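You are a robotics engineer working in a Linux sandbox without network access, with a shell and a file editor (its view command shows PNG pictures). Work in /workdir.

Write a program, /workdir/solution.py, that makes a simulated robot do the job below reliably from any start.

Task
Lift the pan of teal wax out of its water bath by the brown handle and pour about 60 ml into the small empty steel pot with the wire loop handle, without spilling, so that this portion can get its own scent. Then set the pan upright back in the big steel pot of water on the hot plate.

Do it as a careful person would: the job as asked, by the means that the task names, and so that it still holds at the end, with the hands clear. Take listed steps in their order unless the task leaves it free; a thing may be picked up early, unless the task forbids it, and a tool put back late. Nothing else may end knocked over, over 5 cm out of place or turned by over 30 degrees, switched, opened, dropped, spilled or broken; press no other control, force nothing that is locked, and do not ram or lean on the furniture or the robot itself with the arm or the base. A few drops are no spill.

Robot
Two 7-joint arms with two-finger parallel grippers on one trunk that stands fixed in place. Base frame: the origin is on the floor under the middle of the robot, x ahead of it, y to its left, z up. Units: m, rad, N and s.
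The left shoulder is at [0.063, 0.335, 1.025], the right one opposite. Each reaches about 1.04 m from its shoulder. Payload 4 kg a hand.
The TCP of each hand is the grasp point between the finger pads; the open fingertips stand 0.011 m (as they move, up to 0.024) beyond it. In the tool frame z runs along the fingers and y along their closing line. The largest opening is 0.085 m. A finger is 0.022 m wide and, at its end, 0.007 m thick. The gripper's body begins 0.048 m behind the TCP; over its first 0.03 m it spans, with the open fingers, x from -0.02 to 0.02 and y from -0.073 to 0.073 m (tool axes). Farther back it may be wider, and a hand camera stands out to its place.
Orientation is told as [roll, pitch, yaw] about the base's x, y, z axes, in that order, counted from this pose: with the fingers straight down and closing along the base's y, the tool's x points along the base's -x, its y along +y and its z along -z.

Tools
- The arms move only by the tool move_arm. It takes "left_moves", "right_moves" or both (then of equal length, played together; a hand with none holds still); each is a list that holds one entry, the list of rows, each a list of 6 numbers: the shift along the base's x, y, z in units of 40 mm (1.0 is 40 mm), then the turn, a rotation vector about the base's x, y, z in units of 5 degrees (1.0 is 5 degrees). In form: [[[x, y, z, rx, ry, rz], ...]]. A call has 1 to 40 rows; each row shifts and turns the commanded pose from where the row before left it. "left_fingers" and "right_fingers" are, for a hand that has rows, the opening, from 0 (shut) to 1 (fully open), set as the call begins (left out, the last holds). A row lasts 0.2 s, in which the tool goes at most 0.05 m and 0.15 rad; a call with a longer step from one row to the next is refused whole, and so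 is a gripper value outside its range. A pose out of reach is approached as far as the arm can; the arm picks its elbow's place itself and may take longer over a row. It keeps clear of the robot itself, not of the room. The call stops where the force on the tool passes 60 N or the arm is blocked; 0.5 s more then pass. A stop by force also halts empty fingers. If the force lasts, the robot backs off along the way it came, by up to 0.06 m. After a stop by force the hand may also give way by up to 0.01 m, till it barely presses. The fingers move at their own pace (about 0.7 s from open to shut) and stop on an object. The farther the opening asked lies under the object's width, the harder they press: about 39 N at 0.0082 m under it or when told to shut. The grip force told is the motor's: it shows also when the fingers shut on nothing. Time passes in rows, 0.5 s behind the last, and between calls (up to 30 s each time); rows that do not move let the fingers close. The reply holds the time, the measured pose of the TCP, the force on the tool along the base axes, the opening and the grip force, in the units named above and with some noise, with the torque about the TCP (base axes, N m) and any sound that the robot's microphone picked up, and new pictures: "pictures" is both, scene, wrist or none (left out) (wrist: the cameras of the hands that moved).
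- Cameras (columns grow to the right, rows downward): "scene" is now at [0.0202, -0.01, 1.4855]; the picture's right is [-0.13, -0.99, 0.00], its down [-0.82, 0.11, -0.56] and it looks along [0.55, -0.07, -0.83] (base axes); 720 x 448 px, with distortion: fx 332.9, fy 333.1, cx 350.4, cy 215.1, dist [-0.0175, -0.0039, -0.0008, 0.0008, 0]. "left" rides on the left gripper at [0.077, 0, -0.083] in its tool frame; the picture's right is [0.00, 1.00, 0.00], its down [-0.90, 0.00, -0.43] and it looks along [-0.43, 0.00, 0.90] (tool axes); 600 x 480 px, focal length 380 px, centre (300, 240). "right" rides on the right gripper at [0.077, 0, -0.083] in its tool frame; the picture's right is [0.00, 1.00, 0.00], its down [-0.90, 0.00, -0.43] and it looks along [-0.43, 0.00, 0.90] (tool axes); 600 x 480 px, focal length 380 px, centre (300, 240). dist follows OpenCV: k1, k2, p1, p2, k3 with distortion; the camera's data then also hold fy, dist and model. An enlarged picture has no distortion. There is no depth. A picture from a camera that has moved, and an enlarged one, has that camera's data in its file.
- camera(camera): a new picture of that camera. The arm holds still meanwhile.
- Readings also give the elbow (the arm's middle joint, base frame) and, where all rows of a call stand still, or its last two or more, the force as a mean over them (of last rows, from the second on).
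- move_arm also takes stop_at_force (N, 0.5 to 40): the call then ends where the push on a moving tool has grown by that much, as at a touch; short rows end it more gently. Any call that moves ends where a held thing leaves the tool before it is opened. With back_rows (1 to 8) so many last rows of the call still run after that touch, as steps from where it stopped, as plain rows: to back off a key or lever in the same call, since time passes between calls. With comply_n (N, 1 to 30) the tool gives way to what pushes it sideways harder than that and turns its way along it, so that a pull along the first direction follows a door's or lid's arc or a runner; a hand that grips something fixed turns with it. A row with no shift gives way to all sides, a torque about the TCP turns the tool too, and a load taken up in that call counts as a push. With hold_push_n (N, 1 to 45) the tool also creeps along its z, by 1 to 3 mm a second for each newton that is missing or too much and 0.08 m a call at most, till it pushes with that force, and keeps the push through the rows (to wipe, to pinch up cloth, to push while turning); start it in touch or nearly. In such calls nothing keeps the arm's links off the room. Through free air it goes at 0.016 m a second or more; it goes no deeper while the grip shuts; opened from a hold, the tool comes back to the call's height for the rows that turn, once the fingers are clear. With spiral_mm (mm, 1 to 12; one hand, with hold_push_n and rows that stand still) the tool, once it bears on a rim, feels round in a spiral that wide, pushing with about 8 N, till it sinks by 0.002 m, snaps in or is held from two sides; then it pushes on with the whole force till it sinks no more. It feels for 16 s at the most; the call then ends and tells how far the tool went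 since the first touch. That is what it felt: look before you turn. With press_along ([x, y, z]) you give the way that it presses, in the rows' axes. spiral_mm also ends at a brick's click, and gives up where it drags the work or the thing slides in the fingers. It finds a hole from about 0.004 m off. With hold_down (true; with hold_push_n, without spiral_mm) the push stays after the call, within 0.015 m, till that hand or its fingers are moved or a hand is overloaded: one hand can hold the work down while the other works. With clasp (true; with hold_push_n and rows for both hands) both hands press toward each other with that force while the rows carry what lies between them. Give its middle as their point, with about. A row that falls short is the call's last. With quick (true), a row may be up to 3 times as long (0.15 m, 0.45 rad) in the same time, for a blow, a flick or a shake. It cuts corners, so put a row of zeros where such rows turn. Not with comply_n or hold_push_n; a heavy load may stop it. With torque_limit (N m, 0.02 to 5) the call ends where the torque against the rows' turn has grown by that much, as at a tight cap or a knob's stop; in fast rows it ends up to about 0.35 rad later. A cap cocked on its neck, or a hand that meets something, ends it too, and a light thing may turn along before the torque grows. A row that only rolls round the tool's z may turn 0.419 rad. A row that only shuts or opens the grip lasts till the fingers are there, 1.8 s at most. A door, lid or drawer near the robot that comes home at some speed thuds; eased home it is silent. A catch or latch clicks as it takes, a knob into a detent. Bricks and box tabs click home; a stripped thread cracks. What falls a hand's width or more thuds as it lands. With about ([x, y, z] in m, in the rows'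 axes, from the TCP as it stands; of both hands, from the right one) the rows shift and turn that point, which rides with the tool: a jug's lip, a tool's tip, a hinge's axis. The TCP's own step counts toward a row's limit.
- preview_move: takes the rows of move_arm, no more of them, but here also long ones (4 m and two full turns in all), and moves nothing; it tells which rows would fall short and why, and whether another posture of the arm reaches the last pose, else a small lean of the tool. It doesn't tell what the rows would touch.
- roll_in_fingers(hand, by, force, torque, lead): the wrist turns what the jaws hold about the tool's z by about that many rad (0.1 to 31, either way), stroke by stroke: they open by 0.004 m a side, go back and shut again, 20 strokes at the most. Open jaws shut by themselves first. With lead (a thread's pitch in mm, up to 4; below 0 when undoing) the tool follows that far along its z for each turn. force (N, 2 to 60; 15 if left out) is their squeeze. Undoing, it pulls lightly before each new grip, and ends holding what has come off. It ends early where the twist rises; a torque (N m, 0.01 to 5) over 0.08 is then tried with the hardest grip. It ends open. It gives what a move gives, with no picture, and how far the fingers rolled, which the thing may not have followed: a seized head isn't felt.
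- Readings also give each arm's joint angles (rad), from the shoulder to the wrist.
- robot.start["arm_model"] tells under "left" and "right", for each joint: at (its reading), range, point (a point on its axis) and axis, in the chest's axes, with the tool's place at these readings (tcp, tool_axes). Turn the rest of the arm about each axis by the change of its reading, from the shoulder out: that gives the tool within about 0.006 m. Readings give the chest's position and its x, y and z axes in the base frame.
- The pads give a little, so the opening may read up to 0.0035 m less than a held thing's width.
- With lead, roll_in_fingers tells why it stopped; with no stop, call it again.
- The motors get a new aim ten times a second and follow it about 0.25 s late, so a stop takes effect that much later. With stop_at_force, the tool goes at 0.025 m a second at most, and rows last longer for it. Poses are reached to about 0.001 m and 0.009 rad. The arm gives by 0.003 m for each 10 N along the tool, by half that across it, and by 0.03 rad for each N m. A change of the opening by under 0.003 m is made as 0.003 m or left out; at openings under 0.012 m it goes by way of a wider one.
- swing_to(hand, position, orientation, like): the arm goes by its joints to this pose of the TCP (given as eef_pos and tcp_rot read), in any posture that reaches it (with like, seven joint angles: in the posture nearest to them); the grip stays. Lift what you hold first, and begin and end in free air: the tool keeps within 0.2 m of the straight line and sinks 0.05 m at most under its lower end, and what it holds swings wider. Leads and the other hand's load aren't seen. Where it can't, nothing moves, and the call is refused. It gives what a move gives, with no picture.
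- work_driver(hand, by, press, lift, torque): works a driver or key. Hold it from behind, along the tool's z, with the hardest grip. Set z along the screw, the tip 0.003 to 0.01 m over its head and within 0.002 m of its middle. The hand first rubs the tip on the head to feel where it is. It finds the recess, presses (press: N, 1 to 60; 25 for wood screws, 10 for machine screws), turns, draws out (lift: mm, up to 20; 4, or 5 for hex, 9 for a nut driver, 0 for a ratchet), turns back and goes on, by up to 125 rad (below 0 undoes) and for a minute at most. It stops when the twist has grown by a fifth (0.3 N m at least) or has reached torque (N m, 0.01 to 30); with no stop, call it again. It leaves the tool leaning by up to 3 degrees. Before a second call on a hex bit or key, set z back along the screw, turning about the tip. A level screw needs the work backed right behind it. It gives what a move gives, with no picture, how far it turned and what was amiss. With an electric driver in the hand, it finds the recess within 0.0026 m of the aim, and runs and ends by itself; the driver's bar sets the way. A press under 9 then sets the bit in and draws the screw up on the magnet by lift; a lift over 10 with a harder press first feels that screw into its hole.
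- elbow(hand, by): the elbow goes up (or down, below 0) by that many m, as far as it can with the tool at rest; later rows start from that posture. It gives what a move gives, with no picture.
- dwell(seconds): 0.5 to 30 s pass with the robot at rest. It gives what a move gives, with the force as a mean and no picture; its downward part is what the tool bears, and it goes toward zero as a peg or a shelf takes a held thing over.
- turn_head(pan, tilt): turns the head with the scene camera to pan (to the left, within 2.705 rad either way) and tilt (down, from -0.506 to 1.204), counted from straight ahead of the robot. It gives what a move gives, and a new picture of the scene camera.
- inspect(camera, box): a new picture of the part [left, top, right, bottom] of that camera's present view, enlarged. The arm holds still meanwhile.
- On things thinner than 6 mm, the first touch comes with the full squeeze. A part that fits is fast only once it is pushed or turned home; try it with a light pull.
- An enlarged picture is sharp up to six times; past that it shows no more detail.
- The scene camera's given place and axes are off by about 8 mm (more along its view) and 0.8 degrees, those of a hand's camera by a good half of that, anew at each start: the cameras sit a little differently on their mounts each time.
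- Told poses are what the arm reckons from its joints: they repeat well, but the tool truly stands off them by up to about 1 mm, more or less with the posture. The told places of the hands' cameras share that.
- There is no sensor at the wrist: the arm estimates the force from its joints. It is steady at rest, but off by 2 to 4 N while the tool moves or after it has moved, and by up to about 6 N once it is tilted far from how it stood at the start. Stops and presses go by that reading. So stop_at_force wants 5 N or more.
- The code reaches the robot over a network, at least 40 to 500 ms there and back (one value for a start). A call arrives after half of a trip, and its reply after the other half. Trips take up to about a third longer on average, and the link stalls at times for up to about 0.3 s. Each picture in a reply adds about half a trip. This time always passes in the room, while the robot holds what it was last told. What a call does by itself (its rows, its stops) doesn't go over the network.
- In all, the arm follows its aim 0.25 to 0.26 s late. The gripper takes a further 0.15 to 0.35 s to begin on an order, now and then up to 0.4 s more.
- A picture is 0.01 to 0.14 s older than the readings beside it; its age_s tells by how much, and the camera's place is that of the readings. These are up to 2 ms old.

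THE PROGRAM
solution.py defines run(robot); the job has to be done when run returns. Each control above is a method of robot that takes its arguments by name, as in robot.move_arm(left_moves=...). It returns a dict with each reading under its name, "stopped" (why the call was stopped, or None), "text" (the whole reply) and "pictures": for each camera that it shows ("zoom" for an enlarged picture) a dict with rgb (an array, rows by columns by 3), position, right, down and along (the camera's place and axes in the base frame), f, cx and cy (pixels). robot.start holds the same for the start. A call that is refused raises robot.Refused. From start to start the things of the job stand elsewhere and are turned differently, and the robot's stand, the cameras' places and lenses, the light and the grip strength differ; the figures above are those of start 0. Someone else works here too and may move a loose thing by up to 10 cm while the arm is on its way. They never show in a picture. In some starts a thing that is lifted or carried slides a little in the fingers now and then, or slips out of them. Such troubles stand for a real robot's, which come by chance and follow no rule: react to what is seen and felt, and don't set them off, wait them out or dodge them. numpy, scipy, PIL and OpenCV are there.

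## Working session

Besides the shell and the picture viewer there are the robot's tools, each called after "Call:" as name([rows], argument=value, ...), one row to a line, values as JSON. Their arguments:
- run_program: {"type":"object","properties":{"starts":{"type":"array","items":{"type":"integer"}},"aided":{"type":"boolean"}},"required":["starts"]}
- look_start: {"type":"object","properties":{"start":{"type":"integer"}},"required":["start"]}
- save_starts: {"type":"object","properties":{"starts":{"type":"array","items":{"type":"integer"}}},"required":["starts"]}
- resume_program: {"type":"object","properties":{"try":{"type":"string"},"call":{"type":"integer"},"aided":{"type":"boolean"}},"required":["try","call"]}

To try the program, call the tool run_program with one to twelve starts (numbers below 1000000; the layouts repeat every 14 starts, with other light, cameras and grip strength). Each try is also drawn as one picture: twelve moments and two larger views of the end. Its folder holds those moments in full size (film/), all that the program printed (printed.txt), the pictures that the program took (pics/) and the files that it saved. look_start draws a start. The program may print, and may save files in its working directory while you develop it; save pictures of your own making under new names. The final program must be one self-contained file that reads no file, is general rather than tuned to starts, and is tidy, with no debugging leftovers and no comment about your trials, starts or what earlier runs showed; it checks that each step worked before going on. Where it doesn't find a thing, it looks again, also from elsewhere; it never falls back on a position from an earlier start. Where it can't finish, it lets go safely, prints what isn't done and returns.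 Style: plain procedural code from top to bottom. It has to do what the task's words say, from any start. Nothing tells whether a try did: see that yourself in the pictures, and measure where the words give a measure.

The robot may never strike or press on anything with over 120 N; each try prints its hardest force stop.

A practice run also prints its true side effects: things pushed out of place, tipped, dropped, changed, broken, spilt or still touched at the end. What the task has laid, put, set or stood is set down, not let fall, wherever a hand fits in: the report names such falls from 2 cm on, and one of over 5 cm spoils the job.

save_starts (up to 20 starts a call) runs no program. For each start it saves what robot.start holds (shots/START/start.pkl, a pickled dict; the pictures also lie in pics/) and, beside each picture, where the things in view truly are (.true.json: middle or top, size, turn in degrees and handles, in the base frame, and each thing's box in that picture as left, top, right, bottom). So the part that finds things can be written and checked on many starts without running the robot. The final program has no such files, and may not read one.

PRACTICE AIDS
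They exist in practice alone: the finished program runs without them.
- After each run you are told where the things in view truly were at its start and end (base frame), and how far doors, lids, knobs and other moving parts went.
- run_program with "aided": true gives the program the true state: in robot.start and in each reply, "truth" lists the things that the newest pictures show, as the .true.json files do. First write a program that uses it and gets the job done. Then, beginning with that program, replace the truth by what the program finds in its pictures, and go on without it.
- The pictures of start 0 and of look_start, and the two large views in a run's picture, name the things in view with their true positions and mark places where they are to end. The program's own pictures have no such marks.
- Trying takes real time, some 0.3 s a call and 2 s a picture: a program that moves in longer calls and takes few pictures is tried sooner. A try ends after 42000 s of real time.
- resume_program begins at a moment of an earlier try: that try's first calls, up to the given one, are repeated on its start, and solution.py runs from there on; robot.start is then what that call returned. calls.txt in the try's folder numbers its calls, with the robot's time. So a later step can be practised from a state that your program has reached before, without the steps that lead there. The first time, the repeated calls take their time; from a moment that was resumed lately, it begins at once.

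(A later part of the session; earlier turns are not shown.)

View /workdir/pics/sheet0.png

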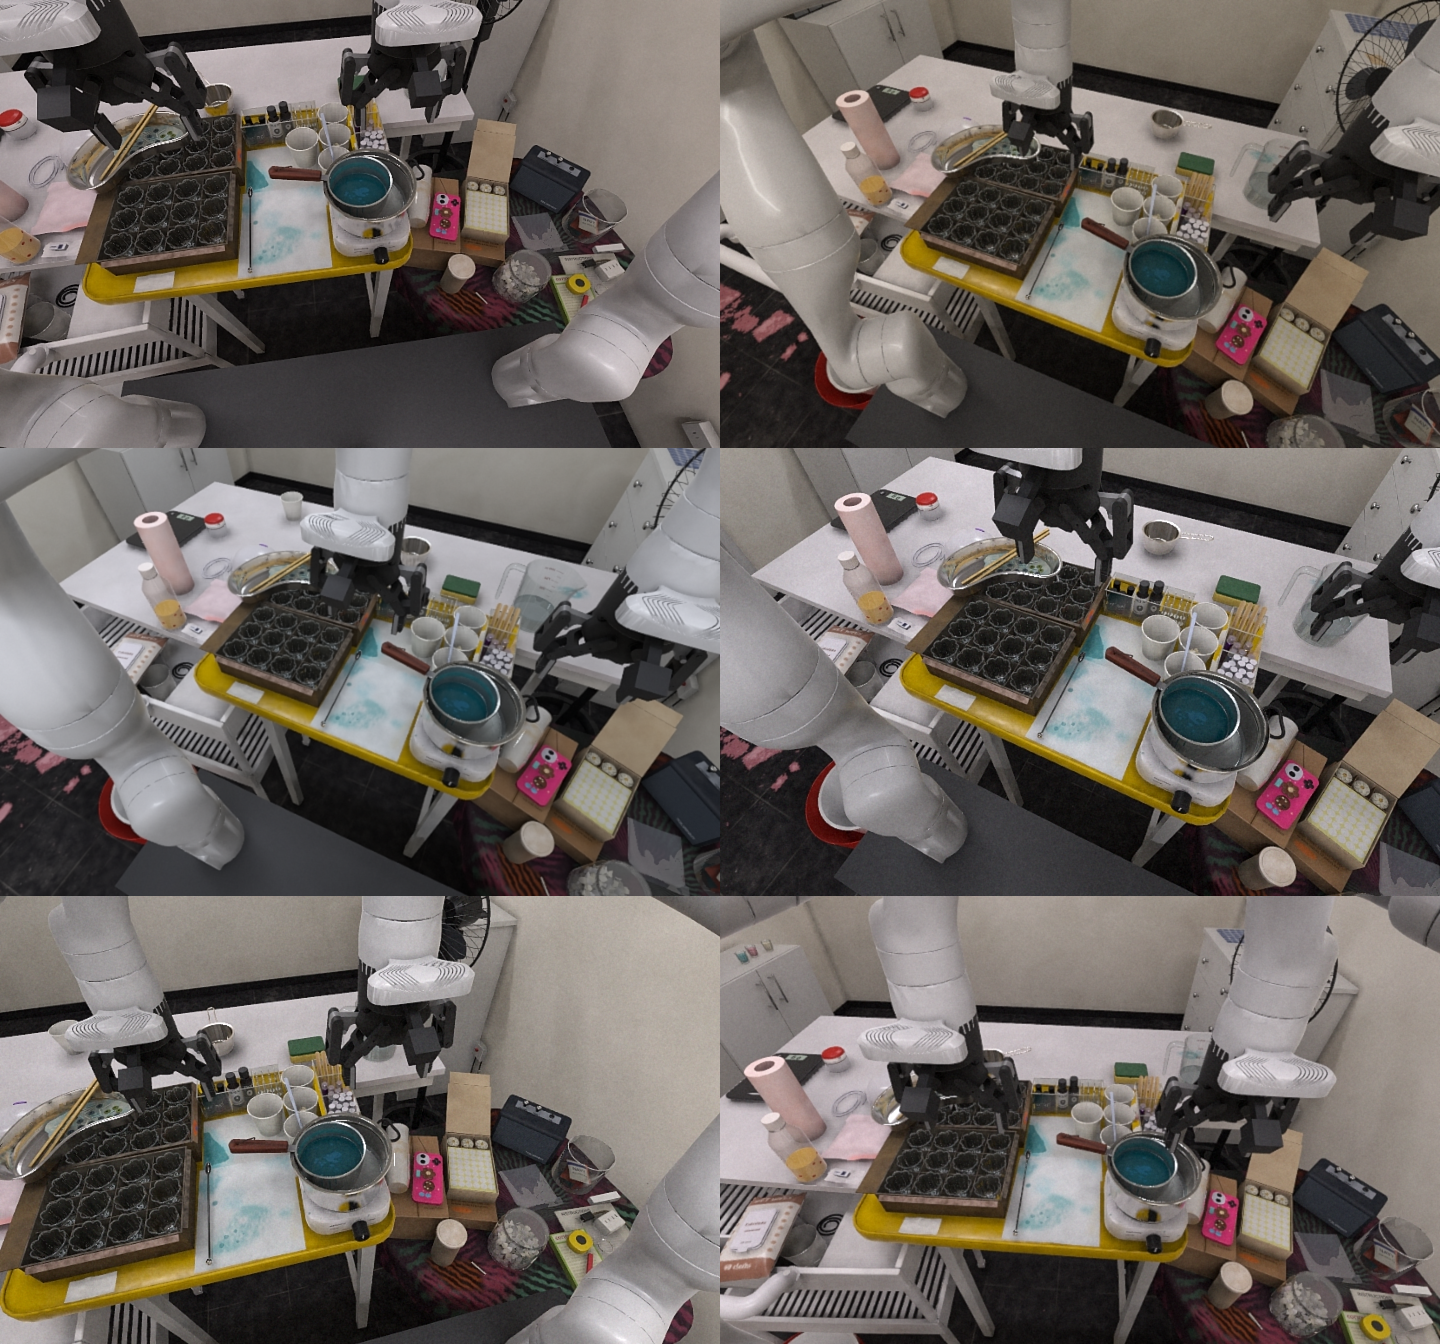

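View /workdir/pics/sheet1.png

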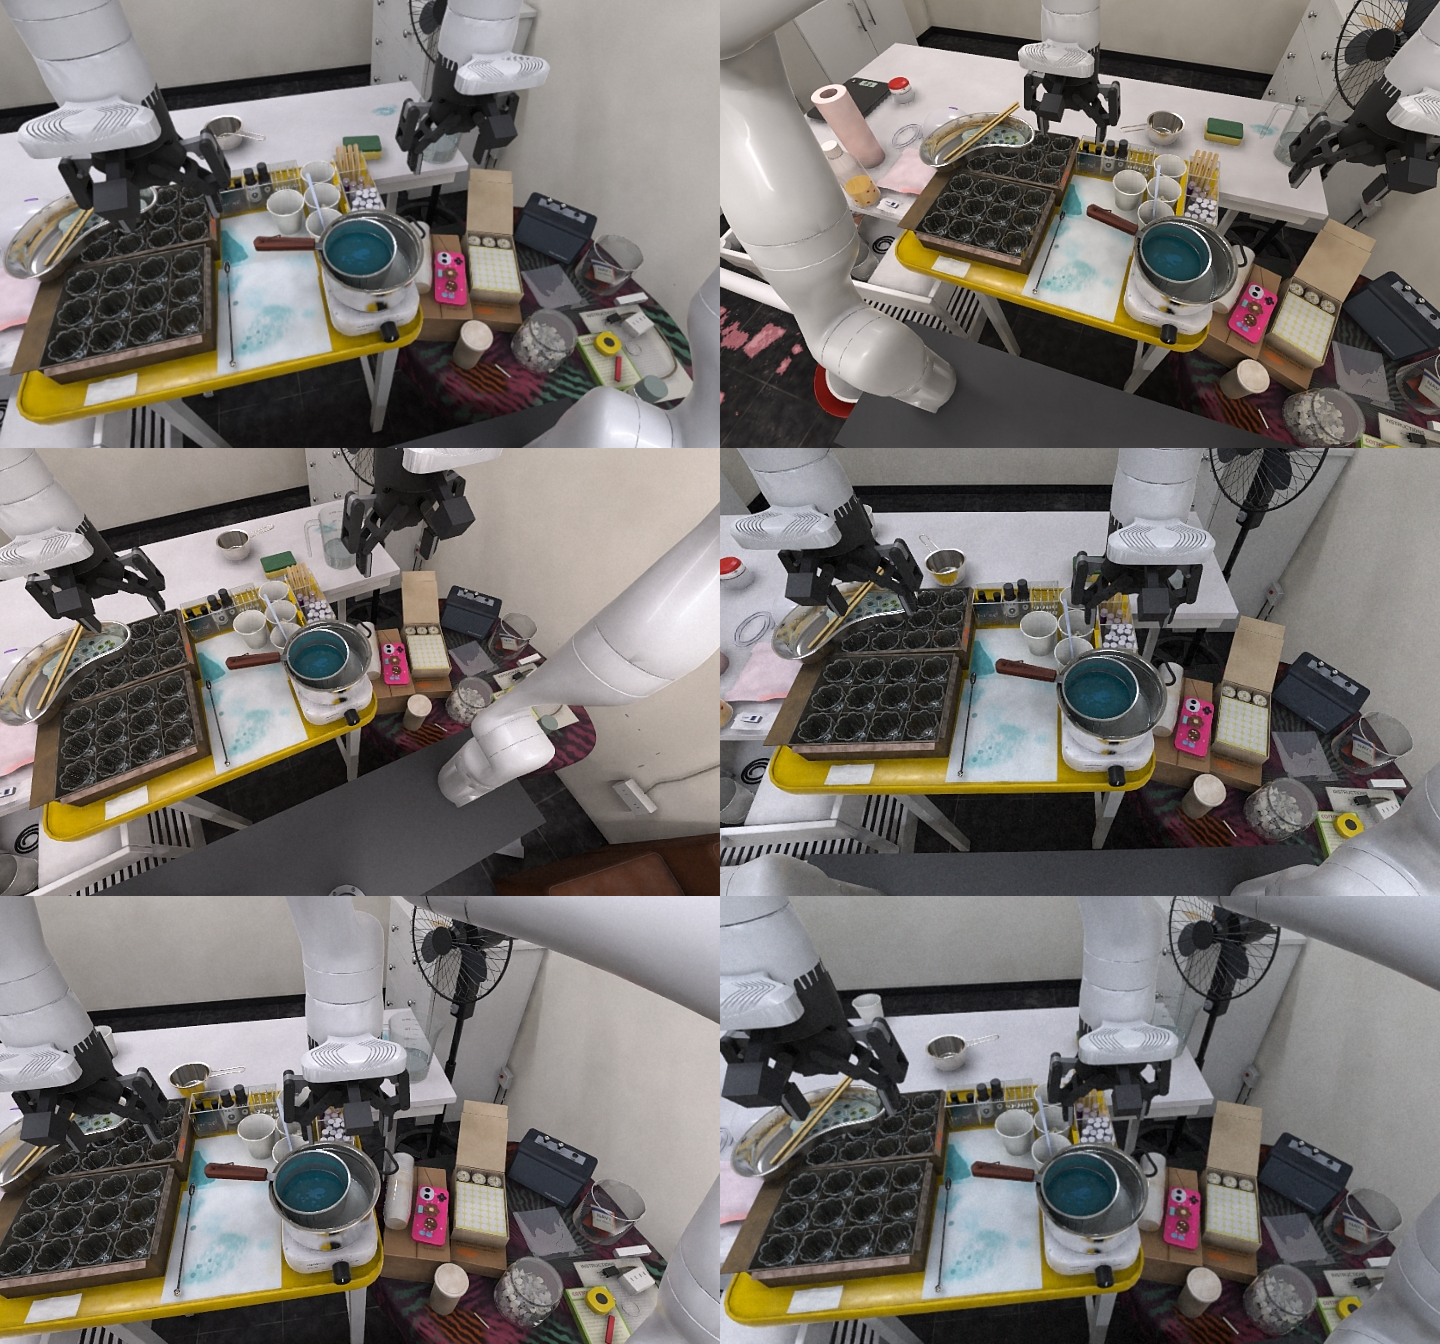

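```bash
cd /workdir; python3 -c "
from PIL import Image
a=Image.open('shots/0/pics/000_right.png').crop((200,60,600,380)).resize((1200,960),Image.LANCZOS); a.save('pics/a.png')
"
```

```text
(no output)
```

View /workdir/pics/a.png

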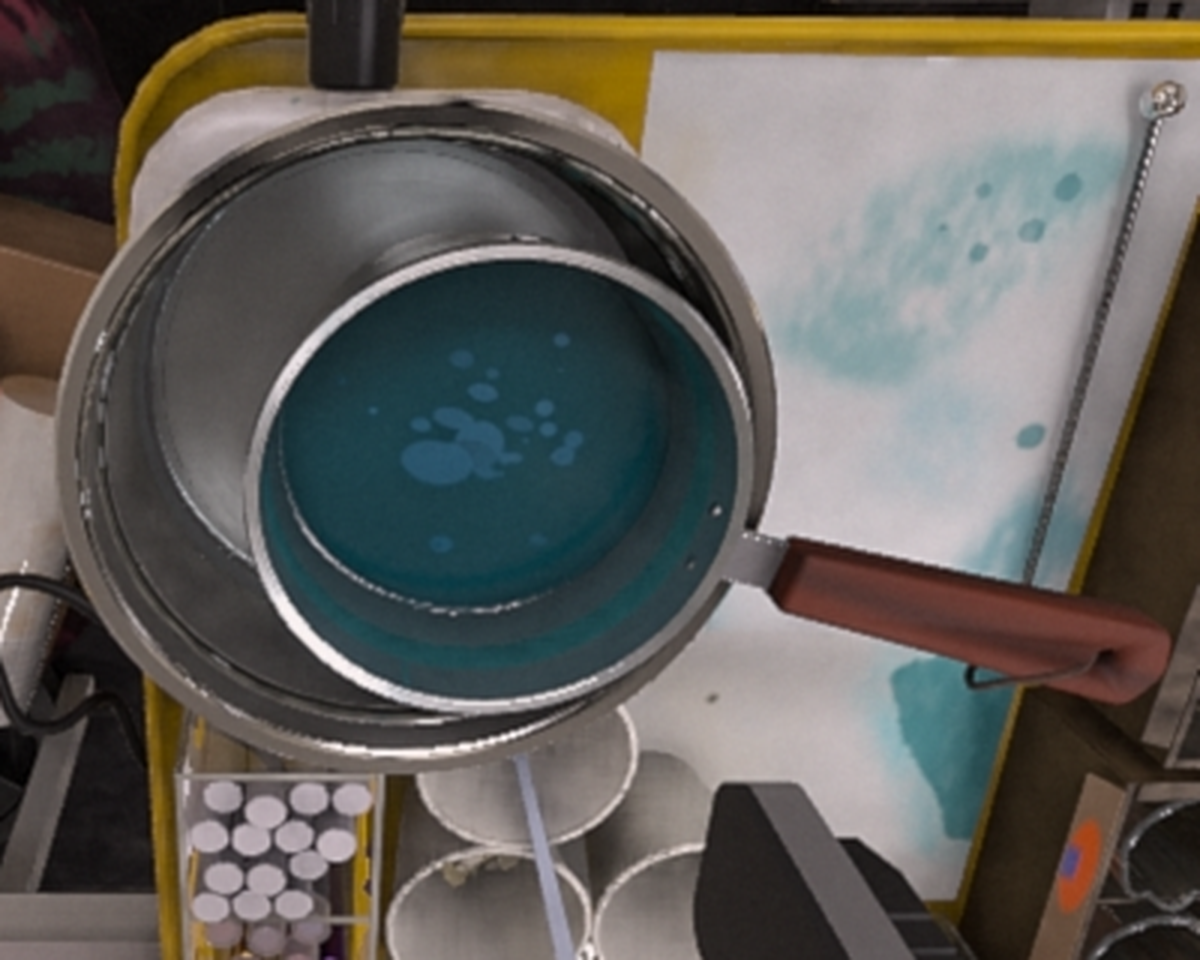

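```bash
mkdir -p /workdir/dev; cd /workdir/dev; cat > base.py <<'EOF'
import numpy as np, cv2, pickle
from scipy.spatial.transform import Rotation as Rot
R0 = np.diag([-1.0, 1.0, -1.0])
UP = np.array([0, 0, 1.0])
CAM_AT = np.array([0.077, 0, -0.083])
CAM_AXES = np.array([[0, 1, 0], [-0.9026, 0, -0.4305], [-0.4305, 0, 0.9026]]).T

def unit(v):
    v = np.asarray(v, float); return v / np.linalg.norm(v)
def rot(v): return Rot.from_rotvec(v).as_matrix()
def rotvec(R): return Rot.from_matrix(R).as_rotvec()
def pose(r, hand):
    return np.array(r[hand + "_eef_pos"], float), Rot.from_euler("xyz", r[hand + "_tcp_rot"]).as_matrix() @ R0
def rpy(R): return Rot.from_matrix(R @ R0).as_euler("xyz")
def view_pose(eye, target, top):
    a = unit(np.asarray(target) - eye)
    d = -unit(np.asarray(top) - a * (a @ top))
    R = np.column_stack([np.cross(d, a), d, a]) @ CAM_AXES.T
    R = Rot.from_matrix(R).as_matrix()
    return np.asarray(eye) - R @ CAM_AT, R
def line_rows(p0, R0_, p1, R1, step=0.04, turn=0.12, nmin=1):
    dp = p1 - p0; dr = rotvec(R1 @ R0_.T)
    n = int(max(nmin, np.ceil(np.linalg.norm(dp) / step), np.ceil(np.linalg.norm(dr) / turn)))
    return [list(np.r_[dp / n / 0.04, dr / n / np.radians(5)])] * n
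def go(robot, r, hand, p, R, step=0.04, turn=0.12, **kw):
    p0, Ra = pose(r, hand)
    rows = line_rows(p0, Ra, np.asarray(p, float), R, step, turn)
    for i in range(0, len(rows), 40):
        r = robot.move_arm(**{hand + "_moves": [rows[i:i + 40]]}, **kw)
        if r["stopped"]: print("STOPPED", r["stopped"]); break
    p1, Rb = pose(r, hand)
    print(hand, "err", np.round(p1 - p, 4), np.round(rotvec(Rb @ R.T), 4), "q", r[hand + "_joint angles"], "F", r[hand+"_force"], r[hand+"_moment"], "w", r[hand+"_width"], "t", r["t"])
    return r
def project(pic, P):
    d = np.asarray(P) - pic["position"]
    z = d @ pic["along"]
    return np.stack([pic["cx"] + pic["f"] * (d @ pic["right"]) / z, pic["cy"] + pic["f"] * (d @ pic["down"]) / z], -1)
def thing(r, name):
    for t in r["truth"] if isinstance(r["truth"], list) else r["truth"]["things"]:
        if t["name"] == name: return t
EOF
cat > e1.py <<'EOF'

def zoom(robot, cam, pic, P, rad):
    c = project(pic, P); z = (np.asarray(P) - pic["position"]) @ pic["along"]
    h = pic["f"] * rad / z
    box = [int(max(0, c[0] - h * 1.25)), int(max(0, c[1] - h)), int(min(600, c[0] + h * 1.25)), int(min(480, c[1] + h))]
    return robot.inspect(camera=cam, box=box)

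def run(robot):
    r = robot.start
    print(r["truth"])
    w = thing(r, "wax pan"); m = thing(r, "melting pot")
    a = np.radians(w["yaw"]); u = np.array([np.cos(a), np.sin(a), 0])
    c = np.array(w["centre"]) - 0.0535 * u; c[2] = 1.035
    a = np.radians(m["yaw"]); v = np.array([np.cos(a), np.sin(a), 0])
    s = np.array(m["centre"]) - 0.045 * v; s[2] = 0.937
    r = go(robot, r, "right", np.array([0.38, -0.42, 1.25]), R0)
    n = np.cross(UP, u)
    for eye, tgt, top in [(c + 0.05*u + [0, 0, 0.26], c + 0.05*u, -u), (c + 0.2 * u + [0, 0, 0.22], c+0.03*u, -u), (c + 0.08*u + 0.17 * n + [0, 0, 0.2], c+0.06*u, -u)]:
        p, R = view_pose(eye, tgt, top)
        r = go(robot, r, "left", p, R, pictures="both")
        print(r["text"])
        print(r["truth"])
        pic = r["pictures"]["left"]
        z = zoom(robot, "left", pic, c - [0, 0, 0.01], 0.075)
        print({k: (v if k != "rgb" else v.shape) for k, v in z["pictures"]["zoom"].items()}, z["t"])
        z = zoom(robot, "left", pic, c + 0.11 * u, 0.065)
    for eye in [s + [-0.25, 0, 0.25], s + [-0.1, 0, 0.27], s + [-0.15, -0.15, 0.15]]:
        p, R = view_pose(eye, s, UP)
        r = go(robot, r, "left", p, R, pictures="both")
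        z = zoom(robot, "left", r["pictures"]["left"], s - [0, 0, 0.02], 0.07)
EOF
cat base.py e1.py > ../solution.py
```

```text
(no output)
```

Call:
run_program(starts=[0], aided=true)

```text
start 0: the program crashed; ended at 10 s after 3 calls; force stops 0; side effects: none; picture: runs/002_start0/film.png
truly, at the start (base frame, m): wax pan middle [0.395, -0.009, 0.998], turned 76.0 degrees; melting pot middle [0.843, 0.287, 0.909], turned 30.0 degrees; water bath top [0.381, -0.078, 0.953], turned -90.0 degrees; steel pot middle [0.381, -0.078, 0.987], turned -90.0 degrees; hot plate middle [0.381, -0.078, 0.915], turned -90.0 degrees; heat dial middle [0.291, -0.089, 0.912], turned to 0.0 degrees (shut 0.0, open 210.0); glue stick middle [0.519, -0.115, 0.927], turned -23.0 degrees; glue stick middle [0.519, -0.101, 0.924], turned -3.0 degrees; glue stick middle [0.519, -0.086, 0.924], turned -57.0 degrees; glue stick middle [0.519, -0.129, 0.923], turned -42.0 degrees; plastic stirrer middle [0.541, -0.021, 0.949], turned 13.0 degrees; glue stick middle [0.533, -0.091, 0.927], turned -56.0 degrees; glue stick middle [0.533, -0.12, 0.925], turned -9.0 degrees; glue stick middle [0.533, -0.106, 0.925], turned -51.0 degrees; glue stick middle [0.533, -0.134, 0.925], turned -17.0 degrees; glue stick middle [0.547, -0.115, 0.928], turned -83.0 degrees
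truly, at the end (base frame, m): wax pan middle [0.395, -0.009, 0.998], turned 76.0 degrees; melting pot middle [0.843, 0.287, 0.909], turned 30.0 degrees; water bath top [0.381, -0.078, 0.953], turned -90.0 degrees; steel pot middle [0.381, -0.078, 0.987], turned -90.0 degrees; plastic stirrer middle [0.541, -0.021, 0.949], turned 13.0 degrees; hot plate middle [0.381, -0.078, 0.915], turned -90.0 degrees; set wax cup middle [0.513, -0.027, 0.916], turned -38.0 degrees; glue stick middle [0.519, -0.086, 0.924], turned -57.0 degrees; glue stick middle [0.533, -0.091, 0.927], turned -56.0 degrees; glue stick middle [0.519, -0.101, 0.924], turned -3.0 degrees; glue stick middle [0.519, -0.115, 0.927], turned -23.0 degrees; paper towel middle [0.399, 0.098, 0.881], its own corners [[0.296, 0.192, 0.88], [0.295, 0.007, 0.88], [0.502, 0.005, 0.881], [0.503, 0.19, 0.881]], 100% lying open; heat dial middle [0.291, -0.089, 0.912], turned to 0.0 degrees (shut 0.0, open 210.0); glue stick middle [0.533, -0.106, 0.925], turned -51.0 degrees; glitter tube cap middle [0.584, -0.099, 0.951], turned -90.0 degrees; glue stick middle [0.547, -0.101, 0.924], turned -11.0 degrees
truly, parts that move: heat dial turns from 0 (shut) to 210 (open) degrees: 0 at the start, 0 to 0 on the way, 0 at the end
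'size': [0.165, 0.162, 0.075], 'yaw': -90.0, 'tilt': 0, 'foot_top_z': [0.95, 1.025]}, {'name': 'plastic stirrer', 'centre': [0.541, -0.021, 0.949], 'size': [0.163, 0.007, 0.002], 'yaw': 13.0, 'tilt': 51, 'foot_top_z': [0.885, 1.014]}, {'name': 'hot plate', 'centre': [0.381, -0.078, 0.915], 'size': [0.152, 0.152, 0.07], 'yaw': -90.0, 'tilt': 0, 'foot_top_z': [0.88, 0.95]}, {'name': 'set wax cup', 'centre': [0.513, -0.027, 0.916], 'size': [0.072, 0.07, 0.071], 'yaw': -38.0, 'tilt': 0, 'foot_top_z': [0.88, 0.951]}, {'name': 'glue stick', 'centre': [0.519, -0.086, 0.924], 'size': [0.013, 0.013, 0.082], 'yaw': -57.0, 'tilt': 0, 'foot_top_z': [0.883, 0.965]}, {'name': 'glue stick', 'centre': [0.533, -0.091, 0.927], 'size': [0.013, 0.013, 0.088], 'yaw': -56.0, 'tilt': 0, 'foot_top_z': [0.883, 0.971]}, {'name': 'glue stick', 'centre': [0.519, -0.101, 0.924], 'size': [0.013, 0.013, 0.082], 'yaw': -3.0, 'tilt': 0, 'foot_top_z': [0.883, 0.965]}, {'name': 'glue stick', 'centre': [0.519, -0.115, 0.927], 'size': [0.013, 0.013, 0.089], 'yaw': -23.0, 'tilt': 0, 'foot_top_z': [0.883, 0.972]}, {'name': 'paper towel', 'centre': [0.399, 0.098, 0.881], 'corners': [[0.502, 0.005, 0.881], [0.503, 0.19, 0.881], [0.296, 0.192, 0.88], [0.295, 0.007, 0.88]], 'top_z': 0.882, 'own_corners': [[0.296, 0.192, 0.88], [0.295, 0.007, 0.88], [0.502, 0.005, 0.881], [0.503, 0.19, 0.881]], 'lies_open': 1.0}, {'name': 'heat dial', 'centre': [0.291, -0.089, 0.912], 'moves': 'turns', 'axis': [1.0, 0.0, 0.0], 'pivot': [0.304, -0.089, 0.912], 'now': 0.0, 'shut_open': [0.0, 210.0]}, {'name': 'glue stick', 'centre': [0.533, -0.106, 0.925], 'size': [0.013, 0.013, 0.083], 'yaw': -51.0, 'tilt': 0, 'foot_top_z': [0.883, 0.966]}, {'name': 'glitter tube cap', 'centre': [0.584, -0.099, 0.951], 'size': [0.014, 0.014, 0.012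], 'yaw': -90.0, 'tilt': 0, 'foot_top_z': [0.945, 0.957]}, {'name': 'glue stick', 'centre': [0.547, -0.101, 0.924], 'size': [0.013, 0.013, 0.081], 'yaw': -11.0, 'tilt': 0, 'foot_top_z': [0.883, 0.964]}]
Traceback (most recent call last):
  File "solution.py", line 65, in run
    print({k: (v if k != "rgb" else v.shape) for k, v in z["pictures"]["zoom"].items()}, z["t"])
                                                                                         ~^^^^^
KeyError: 't'
```

```bash
cd /workdir/dev; sed -i 's/, z\["t"\])/, z["text"])/; s/^        print(r\["truth"\])$//; s/^    print(r\["truth"\])$//' e1.py; cat base.py e1.py > ../solution.py; ls -R ../runs/002_start0 | head -40; cut -c1-400 ../runs/002_start0/printed.txt; cat ../runs/002_start0/calls.txt | cut -c1-300
```

```text
../runs/002_start0:
calls.txt
film
film.png
pics
printed.txt
solution.py

../runs/002_start0/film:
00_0s.png
01_0s.png
02_6s.png
03_6s.png
04_6s.png
05_6s.png
06_9s.png
07_9s.png
08_9s.png
09_9s.png
10_10s.png
11_10s.png

../runs/002_start0/pics:
000_left.json
000_left.png
000_right.json
000_right.png
000_scene.json
000_scene.png
003_left.json
003_left.png
003_scene.json
003_scene.png
004_zoom.json
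004_zoom.png
[{'name': 'wax pan', 'centre': [0.395, -0.009, 0.998], 'size': [0.217, 0.11, 0.088], 'yaw': 76.0, 'tilt': 0, 'foot_top_z': [0.954, 1.042], 'handles': [[0.411, 0.054, 1.036]]}, {'name': 'melting pot', 'centre': [0.843, 0.287, 0.909], 'size': [0.18, 0.09, 0.057], 'yaw': 30.0, 'tilt': 0, 'foot_top_z': [0.88, 0.937], 'handles': [[0.892, 0.315, 0.934]]}, {'name': 'water bath', 'top': [0.381, -0.078, 0.
right err [-0.0002  0.0007 -0.0007] [0. 0. 0.] q [-1.189, 0.41, -1.621, 1.073, 0.464, 2.044, 2.927] F [1.5, 0.7, -1.6] [-0.21, 0.17, 0.07] w 0.0851 t 5.8
left err [ 0.0005 -0.0002  0.0005] [ 0.0011  0.0044 -0.0036] q [0.559, 0.251, 0.161, 1.213, -0.48, 1.606, 1.377] F [-0.4, 0.3, -1.9] [-0.25, 0.08, 0.05] w 0.0851 t 9.1
t: 9.1
left_eef_pos: [0.4028, 0.0202, 1.1874]
left_tcp_rot: [0.005, 0.445, 1.325]
left_force: [-0.4, 0.3, -1.9]
left_moment: [-0.25, 0.08, 0.05]
left_width: 0.0851
left_grip_force: 0.0
left_joint angles: [0.559, 0.251, 0.161, 1.213, -0.48, 1.606, 1.377]
left_elbow: [0.152, 0.2787, 1.432]
right_eef_pos: [0.3798, -0.4194, 1.2493]
right_tcp_rot: [0.0, 0.0, 0.0]
right_force: [1.1, 1.1, -0.4]
right_moment: [-0.27, 0.12, 0.08]
right_width: 0.0851
right_grip_force: 0.0
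right_joint angles: [-1.189, 0.41, -1.621, 1.075, 0.463, 2.044, 2.927]
right_elbow: [0.109, -0.4852, 1.4131]
left joints allow a turn about the tool's z of: [1.745, -4.538]
chest position: [0.0002, -0.0001, 1.0247]
chest axes: [[1.0, 0.0, 0.0], [0.0, 1.0, 0.0], [0.0, 0.0, 1.0]]
head pan, tilt: [-0.131, 0.977]
[{'name': 'wax pan', 'centre': [0.395, -0.009, 0.998], 'size': [0.217, 0.11, 0.088], 'yaw': 76.0, 'tilt': 0, 'foot_top_z': [0.954, 1.042], 'handles': [[0.411, 0.054, 1.036]]}, {'name': 'melting pot', 'centre': [0.843, 0.287, 0.909], 'size': [0.18, 0.09, 0.057], 'yaw': 30.0, 'tilt': 0, 'foot_top_z': [0.88, 0.937], 'handles': [[0.892, 0.315, 0.934]]}, {'name': 'water bath', 'top': [0.381, -0.078, 0.
Traceback (most recent call last):
  File "solution.py", line 65, in run
    print({k: (v if k != "rgb" else v.shape) for k, v in z["pictures"]["zoom"].items()}, z["t"])
                                                                                         ~^^^^^
KeyError: 't'
1 5.8 s move_arm
2 9.1 s move_arm
3 9.8 s inspect
```

Call:
run_program(starts=[0], aided=true)

```text
start 0: the program ran to its end; ended at 34 s after 16 calls; force stops 0; side effects: none; picture: runs/003_start0/film.png
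truly, at the start (base frame, m): wax pan middle [0.395, -0.009, 0.998], turned 76.0 degrees; melting pot middle [0.843, 0.287, 0.909], turned 30.0 degrees; water bath top [0.381, -0.078, 0.953], turned -90.0 degrees; steel pot middle [0.381, -0.078, 0.987], turned -90.0 degrees; hot plate middle [0.381, -0.078, 0.915], turned -90.0 degrees; heat dial middle [0.291, -0.089, 0.912], turned to 0.0 degrees (shut 0.0, open 210.0); glue stick middle [0.519, -0.115, 0.927], turned -23.0 degrees; glue stick middle [0.519, -0.101, 0.924], turned -3.0 degrees; glue stick middle [0.519, -0.086, 0.924], turned -57.0 degrees; glue stick middle [0.519, -0.129, 0.923], turned -42.0 degrees; plastic stirrer middle [0.541, -0.021, 0.949], turned 13.0 degrees; glue stick middle [0.533, -0.091, 0.927], turned -56.0 degrees; glue stick middle [0.533, -0.12, 0.925], turned -9.0 degrees; glue stick middle [0.533, -0.106, 0.925], turned -51.0 degrees; glue stick middle [0.533, -0.134, 0.925], turned -17.0 degrees; glue stick middle [0.547, -0.115, 0.928], turned -83.0 degrees
truly, at the end (base frame, m): wax pan middle [0.397, -0.012, 0.998], turned 76.0 degrees; melting pot middle [0.843, 0.287, 0.909], turned 30.0 degrees; dye bottle cap middle [0.691, 0.171, 0.932], turned -55.0 degrees; dye bottle cap middle [0.663, 0.169, 0.932], turned -89.0 degrees; dye bottle cap middle [0.663, 0.148, 0.932], turned -52.0 degrees; flower glass middle [0.673, 0.227, 0.913], turned -79.0 degrees; dye bottle middle [0.663, 0.169, 0.91], turned -89.0 degrees; dye bottle middle [0.686, 0.136, 0.91], turned -124.0 degrees; dye bottle middle [0.663, 0.148, 0.91], turned -52.0 degrees; flower glass middle [0.616, 0.225, 0.913], turned -59.0 degrees; flower glass middle [0.671, 0.285, 0.913], turned -67.0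 degrees; dye organiser middle [0.681, 0.093, 0.915], turned -88.0 degrees; used wick tab middle [0.637, 0.335, 0.958], turned -90.0 degrees; used wick tab middle [0.647, 0.344, 0.958], turned -90.0 degrees; flower glass middle [0.613, 0.282, 0.913], turned -76.0 degrees; cut wick end middle [0.654, 0.363, 0.956], turned -50.0 degrees
truly, parts that move: heat dial turns from 0 (shut) to 210 (open) degrees: 0 at the start, 0 to 0 on the way, 0 at the end
, -1.623, 1.073, 0.464, 2.044, 2.925]
right_elbow: [0.109, -0.4852, 1.4131]
left joints allow a turn about the tool's z of: [0.873, -5.236]
chest position: [0.0002, -0.0002, 1.0247]
chest axes: [[1.0, 0.0, 0.0], [0.0, 1.0, 0.0001], [0.0, -0.0001, 1.0]]
head pan, tilt: [-0.131, 0.977]
{'position': array([0.4299, 0.1333, 1.2549]), 'right': array([-0.9712,  0.238 , -0.0073]), 'down': array([ 0.1935,  0.771 , -0.6067]), 'along': array([-0.1388, -0.5907, -0.7949]), 'f': 974.8, 'cx': 293.6, 'cy': 300.3, 'age_s': 0.024, 'rgb': (480, 600, 3)} 2.57 times; it has an f, cx and cy of its own
left err [0.0004 0.     0.0005] [-0.001   0.0055 -0.0002] q [0.253, -0.414, -0.148, 2.15, -0.714, 0.763, 1.963] F [0.3, 1.0, -0.5] [-0.09, -0.02, -0.14] w 0.0851 t 16.7
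t: 16.7
left_eef_pos: [0.3123, 0.0653, 1.1514]
left_tcp_rot: [-0.771, 0.393, 0.972]
left_force: [0.3, 1.0, -0.5]
left_moment: [-0.09, -0.02, -0.14]
left_width: 0.0851
left_grip_force: 0.1
left_joint angles: [0.253, -0.414, -0.148, 2.15, -0.714, 0.763, 1.963]
left_elbow: [-0.1031, 0.3781, 1.4101]
right_eef_pos: [0.3799, -0.4192, 1.2494]
right_tcp_rot: [0.0, 0.002, 0.0]
right_force: [0.7, 0.3, -0.1]
right_moment: [-0.09, 0.06, -0.13]
right_width: 0.0851
right_grip_force: 0.1
right_joint angles: [-1.187, 0.41, -1.621, 1.073, 0.464, 2.046, 2.925]
right_elbow: [0.109, -0.4852, 1.4131]
left joints allow a turn about the tool's z of: [3.142, -5.585]
chest position: [0.0002, -0.0001, 1.0247]
chest axes: [[1.0, 0.0001, 0.0], [-0.0001, 1.0, 0.0], [0.0, 0.0, 1.0]]
head pan, tilt: [-0.129, 0.977]
{'position': array([0.2383, 0.0583, 1.2358]), 'right': array([-0.7429,  0.1852, -0.6432]), 'down': array([ 0.2898,  0.9552, -0.0598]), 'along': array([ 0.6034, -0.2308, -0.7633]), 'f': 876.4, 'cx': 278.1, 'cy': 431.5, 'age_s': 0.05, 'rgb': (480, 600, 3)} 2.31 times; it has an f, cx and cy of its own
left err [-0.0008  0.0003 -0.0003] [-0.0017  0.0034 -0.0011] q [-1.929, -0.435, -1.801, 2.292, -2.717, 0.59, 2.41] F [-0.3, 0.2, 1.1] [0.18, 0.16, 0.02] w 0.0851 t 23.9
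left err [ 0.0003 -0.0006  0.0007] [ 0.     -0.0033  0.0016] q [-2.217, -0.899, -1.436, 1.573, -1.464, 1.093, 0.845] F [-2.2, 1.8, -0.3] [-0.09, -0.27, -0.22] w 0.0851 t 28.8
STOPPED stopped in row 8 (left hand): the arm was blocked (forearm on something outside); the commanded pose is now the measured one
left err [0.0001 0.0318 0.0532] [-0.106   0.1338 -0.2223] q [-1.88, -1.478, -1.236, 1.614, -1.196, 0.693, -0.264] F [-0.6, 2.5, -0.1] [0.24, 0.08, -0.14] w 0.0851 t 33.1
```

```bash
cd /workdir/dev; cat > sheet.py <<'EOF'
import sys
from PIL import Image, ImageDraw
def sheet(files, cols, out, size=None):
    ims=[Image.open(f).convert('RGB') for f in files]
    if size: ims=[i.resize((size,int(i.height*size/i.width)),Image.LANCZOS) for i in ims]
    w=max(i.width for i in ims); h=max(i.height for i in ims)
    W=Image.new('RGB',(w*cols,h*((len(ims)+cols-1)//cols)))
    for j,(im,f) in enumerate(zip(ims,files)):
        ImageDraw.Draw(im).text((3,3),'/'.join(f.split('/')[-3::2]),fill=(255,255,0))
        W.paste(im,((j%cols)*w,(j//cols)*h))
    W.save(out)
if __name__=='__main__':
    cols,size=int(sys.argv[1]),int(sys.argv[2])
    sheet(sys.argv[3:],cols,'/workdir/pics/a.png',size or None)
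EOF
ls ../runs/003_start0/pics/*.png | xargs -n1 basename | tr '\n' ' '; python3 sheet.py 3 0 $(ls ../runs/003_start0/pics/*zoom.png)
```

```text
000_left.png 000_right.png 000_scene.png 003_left.png 003_scene.png 004_zoom.png 005_zoom.png 006_left.png 006_scene.png 007_zoom.png 008_zoom.png 009_left.png 009_scene.png 010_zoom.png 011_zoom.png 012_left.png 012_scene.png 013_zoom.png 014_left.png 014_scene.png 015_zoom.png 016_left.png 016_scene.png 017_zoom.png 
```

View /workdir/pics/a.png

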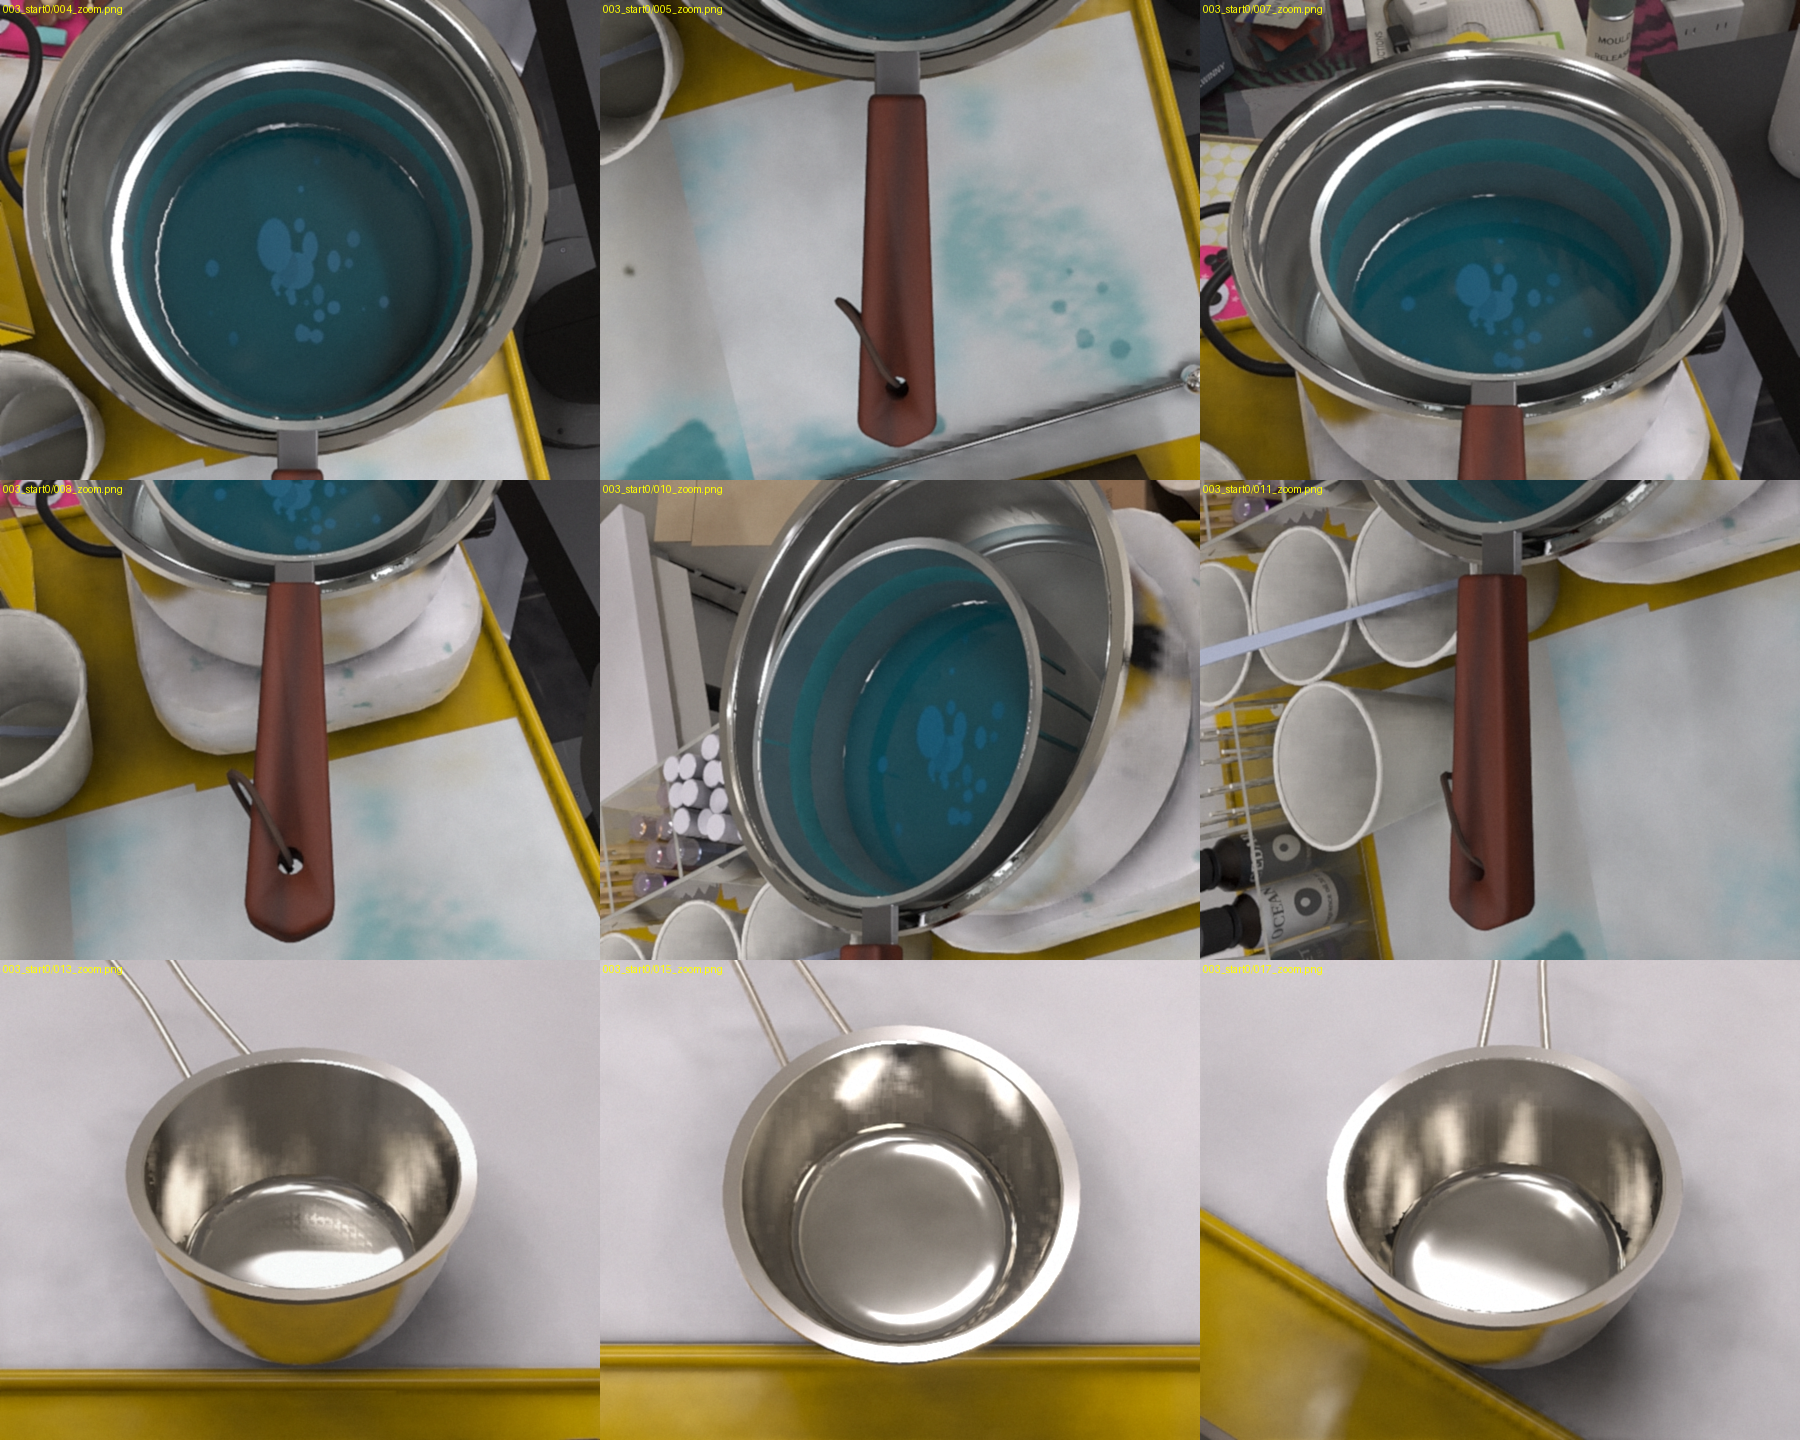

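View /workdir/runs/003_start0/film.png

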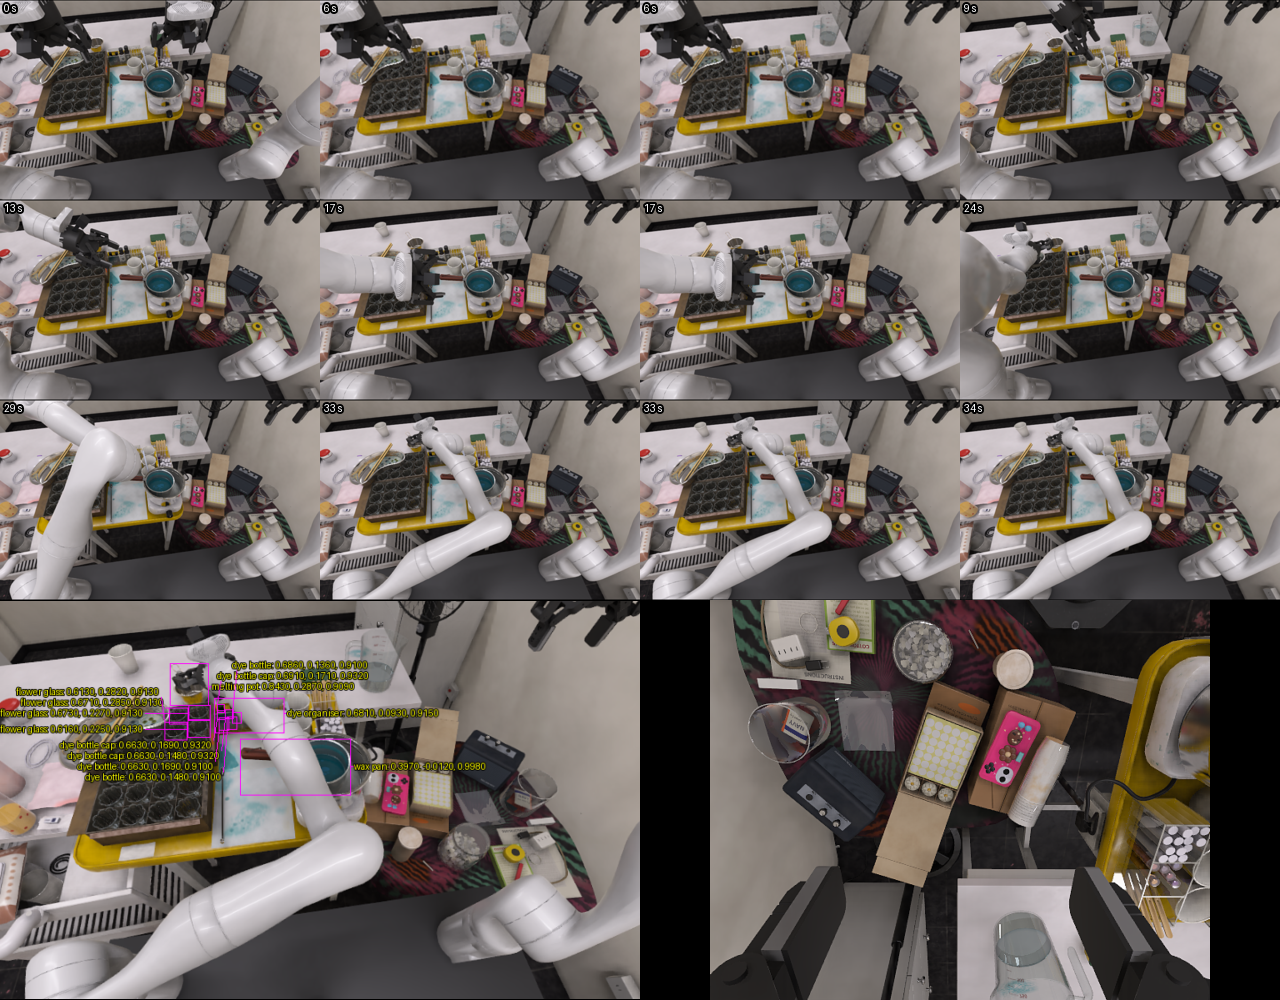

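```bash
cd /workdir/dev; cat > util.py <<'EOF'
import json, glob, sys
from base import *
from PIL import Image
from scipy.optimize import least_squares
from scipy import ndimage as ndi
np.set_printoptions(precision=4, suppress=True, linewidth=160)
def load(path):
    path = path.replace('.png','')
    p = json.load(open(path + '.json'))
    for k in ('position','right','down','along'): p[k] = np.array(p[k], float)
    p['rgb'] = np.array(Image.open(path + '.png').convert('RGB'))
    return p
def rays(pic, uv):
    uv = np.asarray(uv, float)
    return pic['along'] + ((uv[...,:1]-pic['cx'])*pic['right'] + (uv[...,1:]-pic['cy'])*pic['down'])/pic['f']
def on_z(pic, uv, z):
    d = rays(pic, uv); return pic['position'] + d*((z-pic['position'][2])/d[...,2:])
def sample(img, uv):
    return cv2.remap(img.astype(np.float32), uv[...,0].astype(np.float32), uv[...,1].astype(np.float32), cv2.INTER_LINEAR, borderMode=cv2.BORDER_REPLICATE)
def circle(c, r, n=180):
    a = np.linspace(0, 2*np.pi, n, endpoint=False)
    return np.asarray(c) + r*np.stack([np.cos(a), np.sin(a), 0*a], -1)
def save(img, name='a'):
    Image.fromarray(np.clip(img,0,255).astype(np.uint8)).save(f'/workdir/pics/{name}.png')
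def draw(img, uv, col, s=1):
    for p in np.reshape(uv,(-1,2)):
        x,y=int(round((p[0]+.5)*s-.5)),int(round((p[1]+.5)*s-.5))
        if 0<=x<img.shape[1] and 0<=y<img.shape[0]: img[y,x]=col
EOF
cat > g1.py <<'EOF'
from util import *
D='/workdir/runs/003_start0/pics/'
pics=[load(D+n) for n in ('004_zoom','007_zoom','010_zoom','000_right')]
pts=[]
for p in pics:
    f=cv2.GaussianBlur(p['rgb'].astype(np.float32),(0,0),1)
    t=(f[...,2]+f[...,1])/2-f[...,0]
    m=((t/(f.mean(-1)+10))>0.16).astype(np.uint8)
    n,l,st,_=cv2.connectedComponentsWithStats(m); k=1+np.argmax(st[1:,4])
    c=max(cv2.findContours((l==k).astype(np.uint8),cv2.RETR_EXTERNAL,cv2.CHAIN_APPROX_NONE)[0],key=len)[:,0].astype(float)
    pts.append(c)
    for z in (1.025,1.03,1.035,1.04):
        P=on_z(p,c,z)[:,:2]
        s=least_squares(lambda x:np.linalg.norm(P-x[:2],axis=1)-x[2],[.38,-.06,.05],loss='soft_l1',f_scale=.0003)
        print(z,s.x,np.median(abs(s.fun)))
def cal(p,x):
    A=np.column_stack([p['right'],p['down'],p['along']]); B=A@rot(x[3:6])
    q=dict(p); q['position']=p['position']+A@x[:3]; q['right'],q['down'],q['along']=B.T; return q
def res(x):
    o=[]
    for p,c in zip(pics[:3],pts[:3]):
        P=on_z(cal(p,x[4:]),c[::5],x[2])[:,:2]; o.append((np.linalg.norm(P-x[:2],axis=1)-x[3])/.0003)
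    o+= [x[4:7]/.003,x[7:]/.005,(x[:2]-[.382,-.061])/.0007]
    return np.concatenate(o)
s=least_squares(res,[.38,-.06,1.03,.05,0,0,0,0,0,0],loss='soft_l1'); print(s.x,np.std(s.fun))
EOF
python3 g1.py; cat ../runs/003_start0/pics/004_zoom.json
```

```text
1.025 [ 0.3837 -0.0605  0.0542] 0.00012964372393701323
1.03 [ 0.3839 -0.0596  0.0532] 0.00012721950851091873
1.035 [ 0.3841 -0.0587  0.0522] 0.0001247963968152889
1.04 [ 0.3844 -0.0578  0.0512] 0.00012237439968940458
1.025 [ 0.3824 -0.0655  0.0544] 0.000185686618669266
1.03 [ 0.3834 -0.0612  0.0532] 0.00018199049967911746
1.035 [ 0.3844 -0.0568  0.052 ] 0.00017839957920182808
1.04 [ 0.3855 -0.0525  0.0508] 0.0001747977471693099
1.025 [ 0.3903 -0.0639  0.055 ] 0.00013029847271331385
1.03 [ 0.3867 -0.061   0.0537] 0.0001271212627703064
1.035 [ 0.3831 -0.0581  0.0524] 0.0001240680448732559
1.04 [ 0.3794 -0.0552  0.0511] 0.0001208790422642797
1.025 [ 0.3884 -0.0595  0.054 ] 0.00022354574441385555
1.03 [ 0.3863 -0.0605  0.0529] 0.00021929926340431144
1.035 [ 0.3841 -0.0614  0.0518] 0.0002150453681854514
1.04 [ 0.382  -0.0623  0.0507] 0.00021081488765079676
[ 0.382  -0.0617  1.0329  0.0534  0.0021 -0.0037 -0.0037 -0.0045 -0.0033  0.0046] 0.5751456162797305
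{"position": [0.3964, -0.012, 1.2955], "right": [-0.9697, 0.2442, 0.0023], "down": [0.2442, 0.9697, -0.0007], "along": [-0.0025, -0.0002, -1.0], "f": 863.1, "cx": 297.7, "cy": 404.8, "age_s": 0.049}
```

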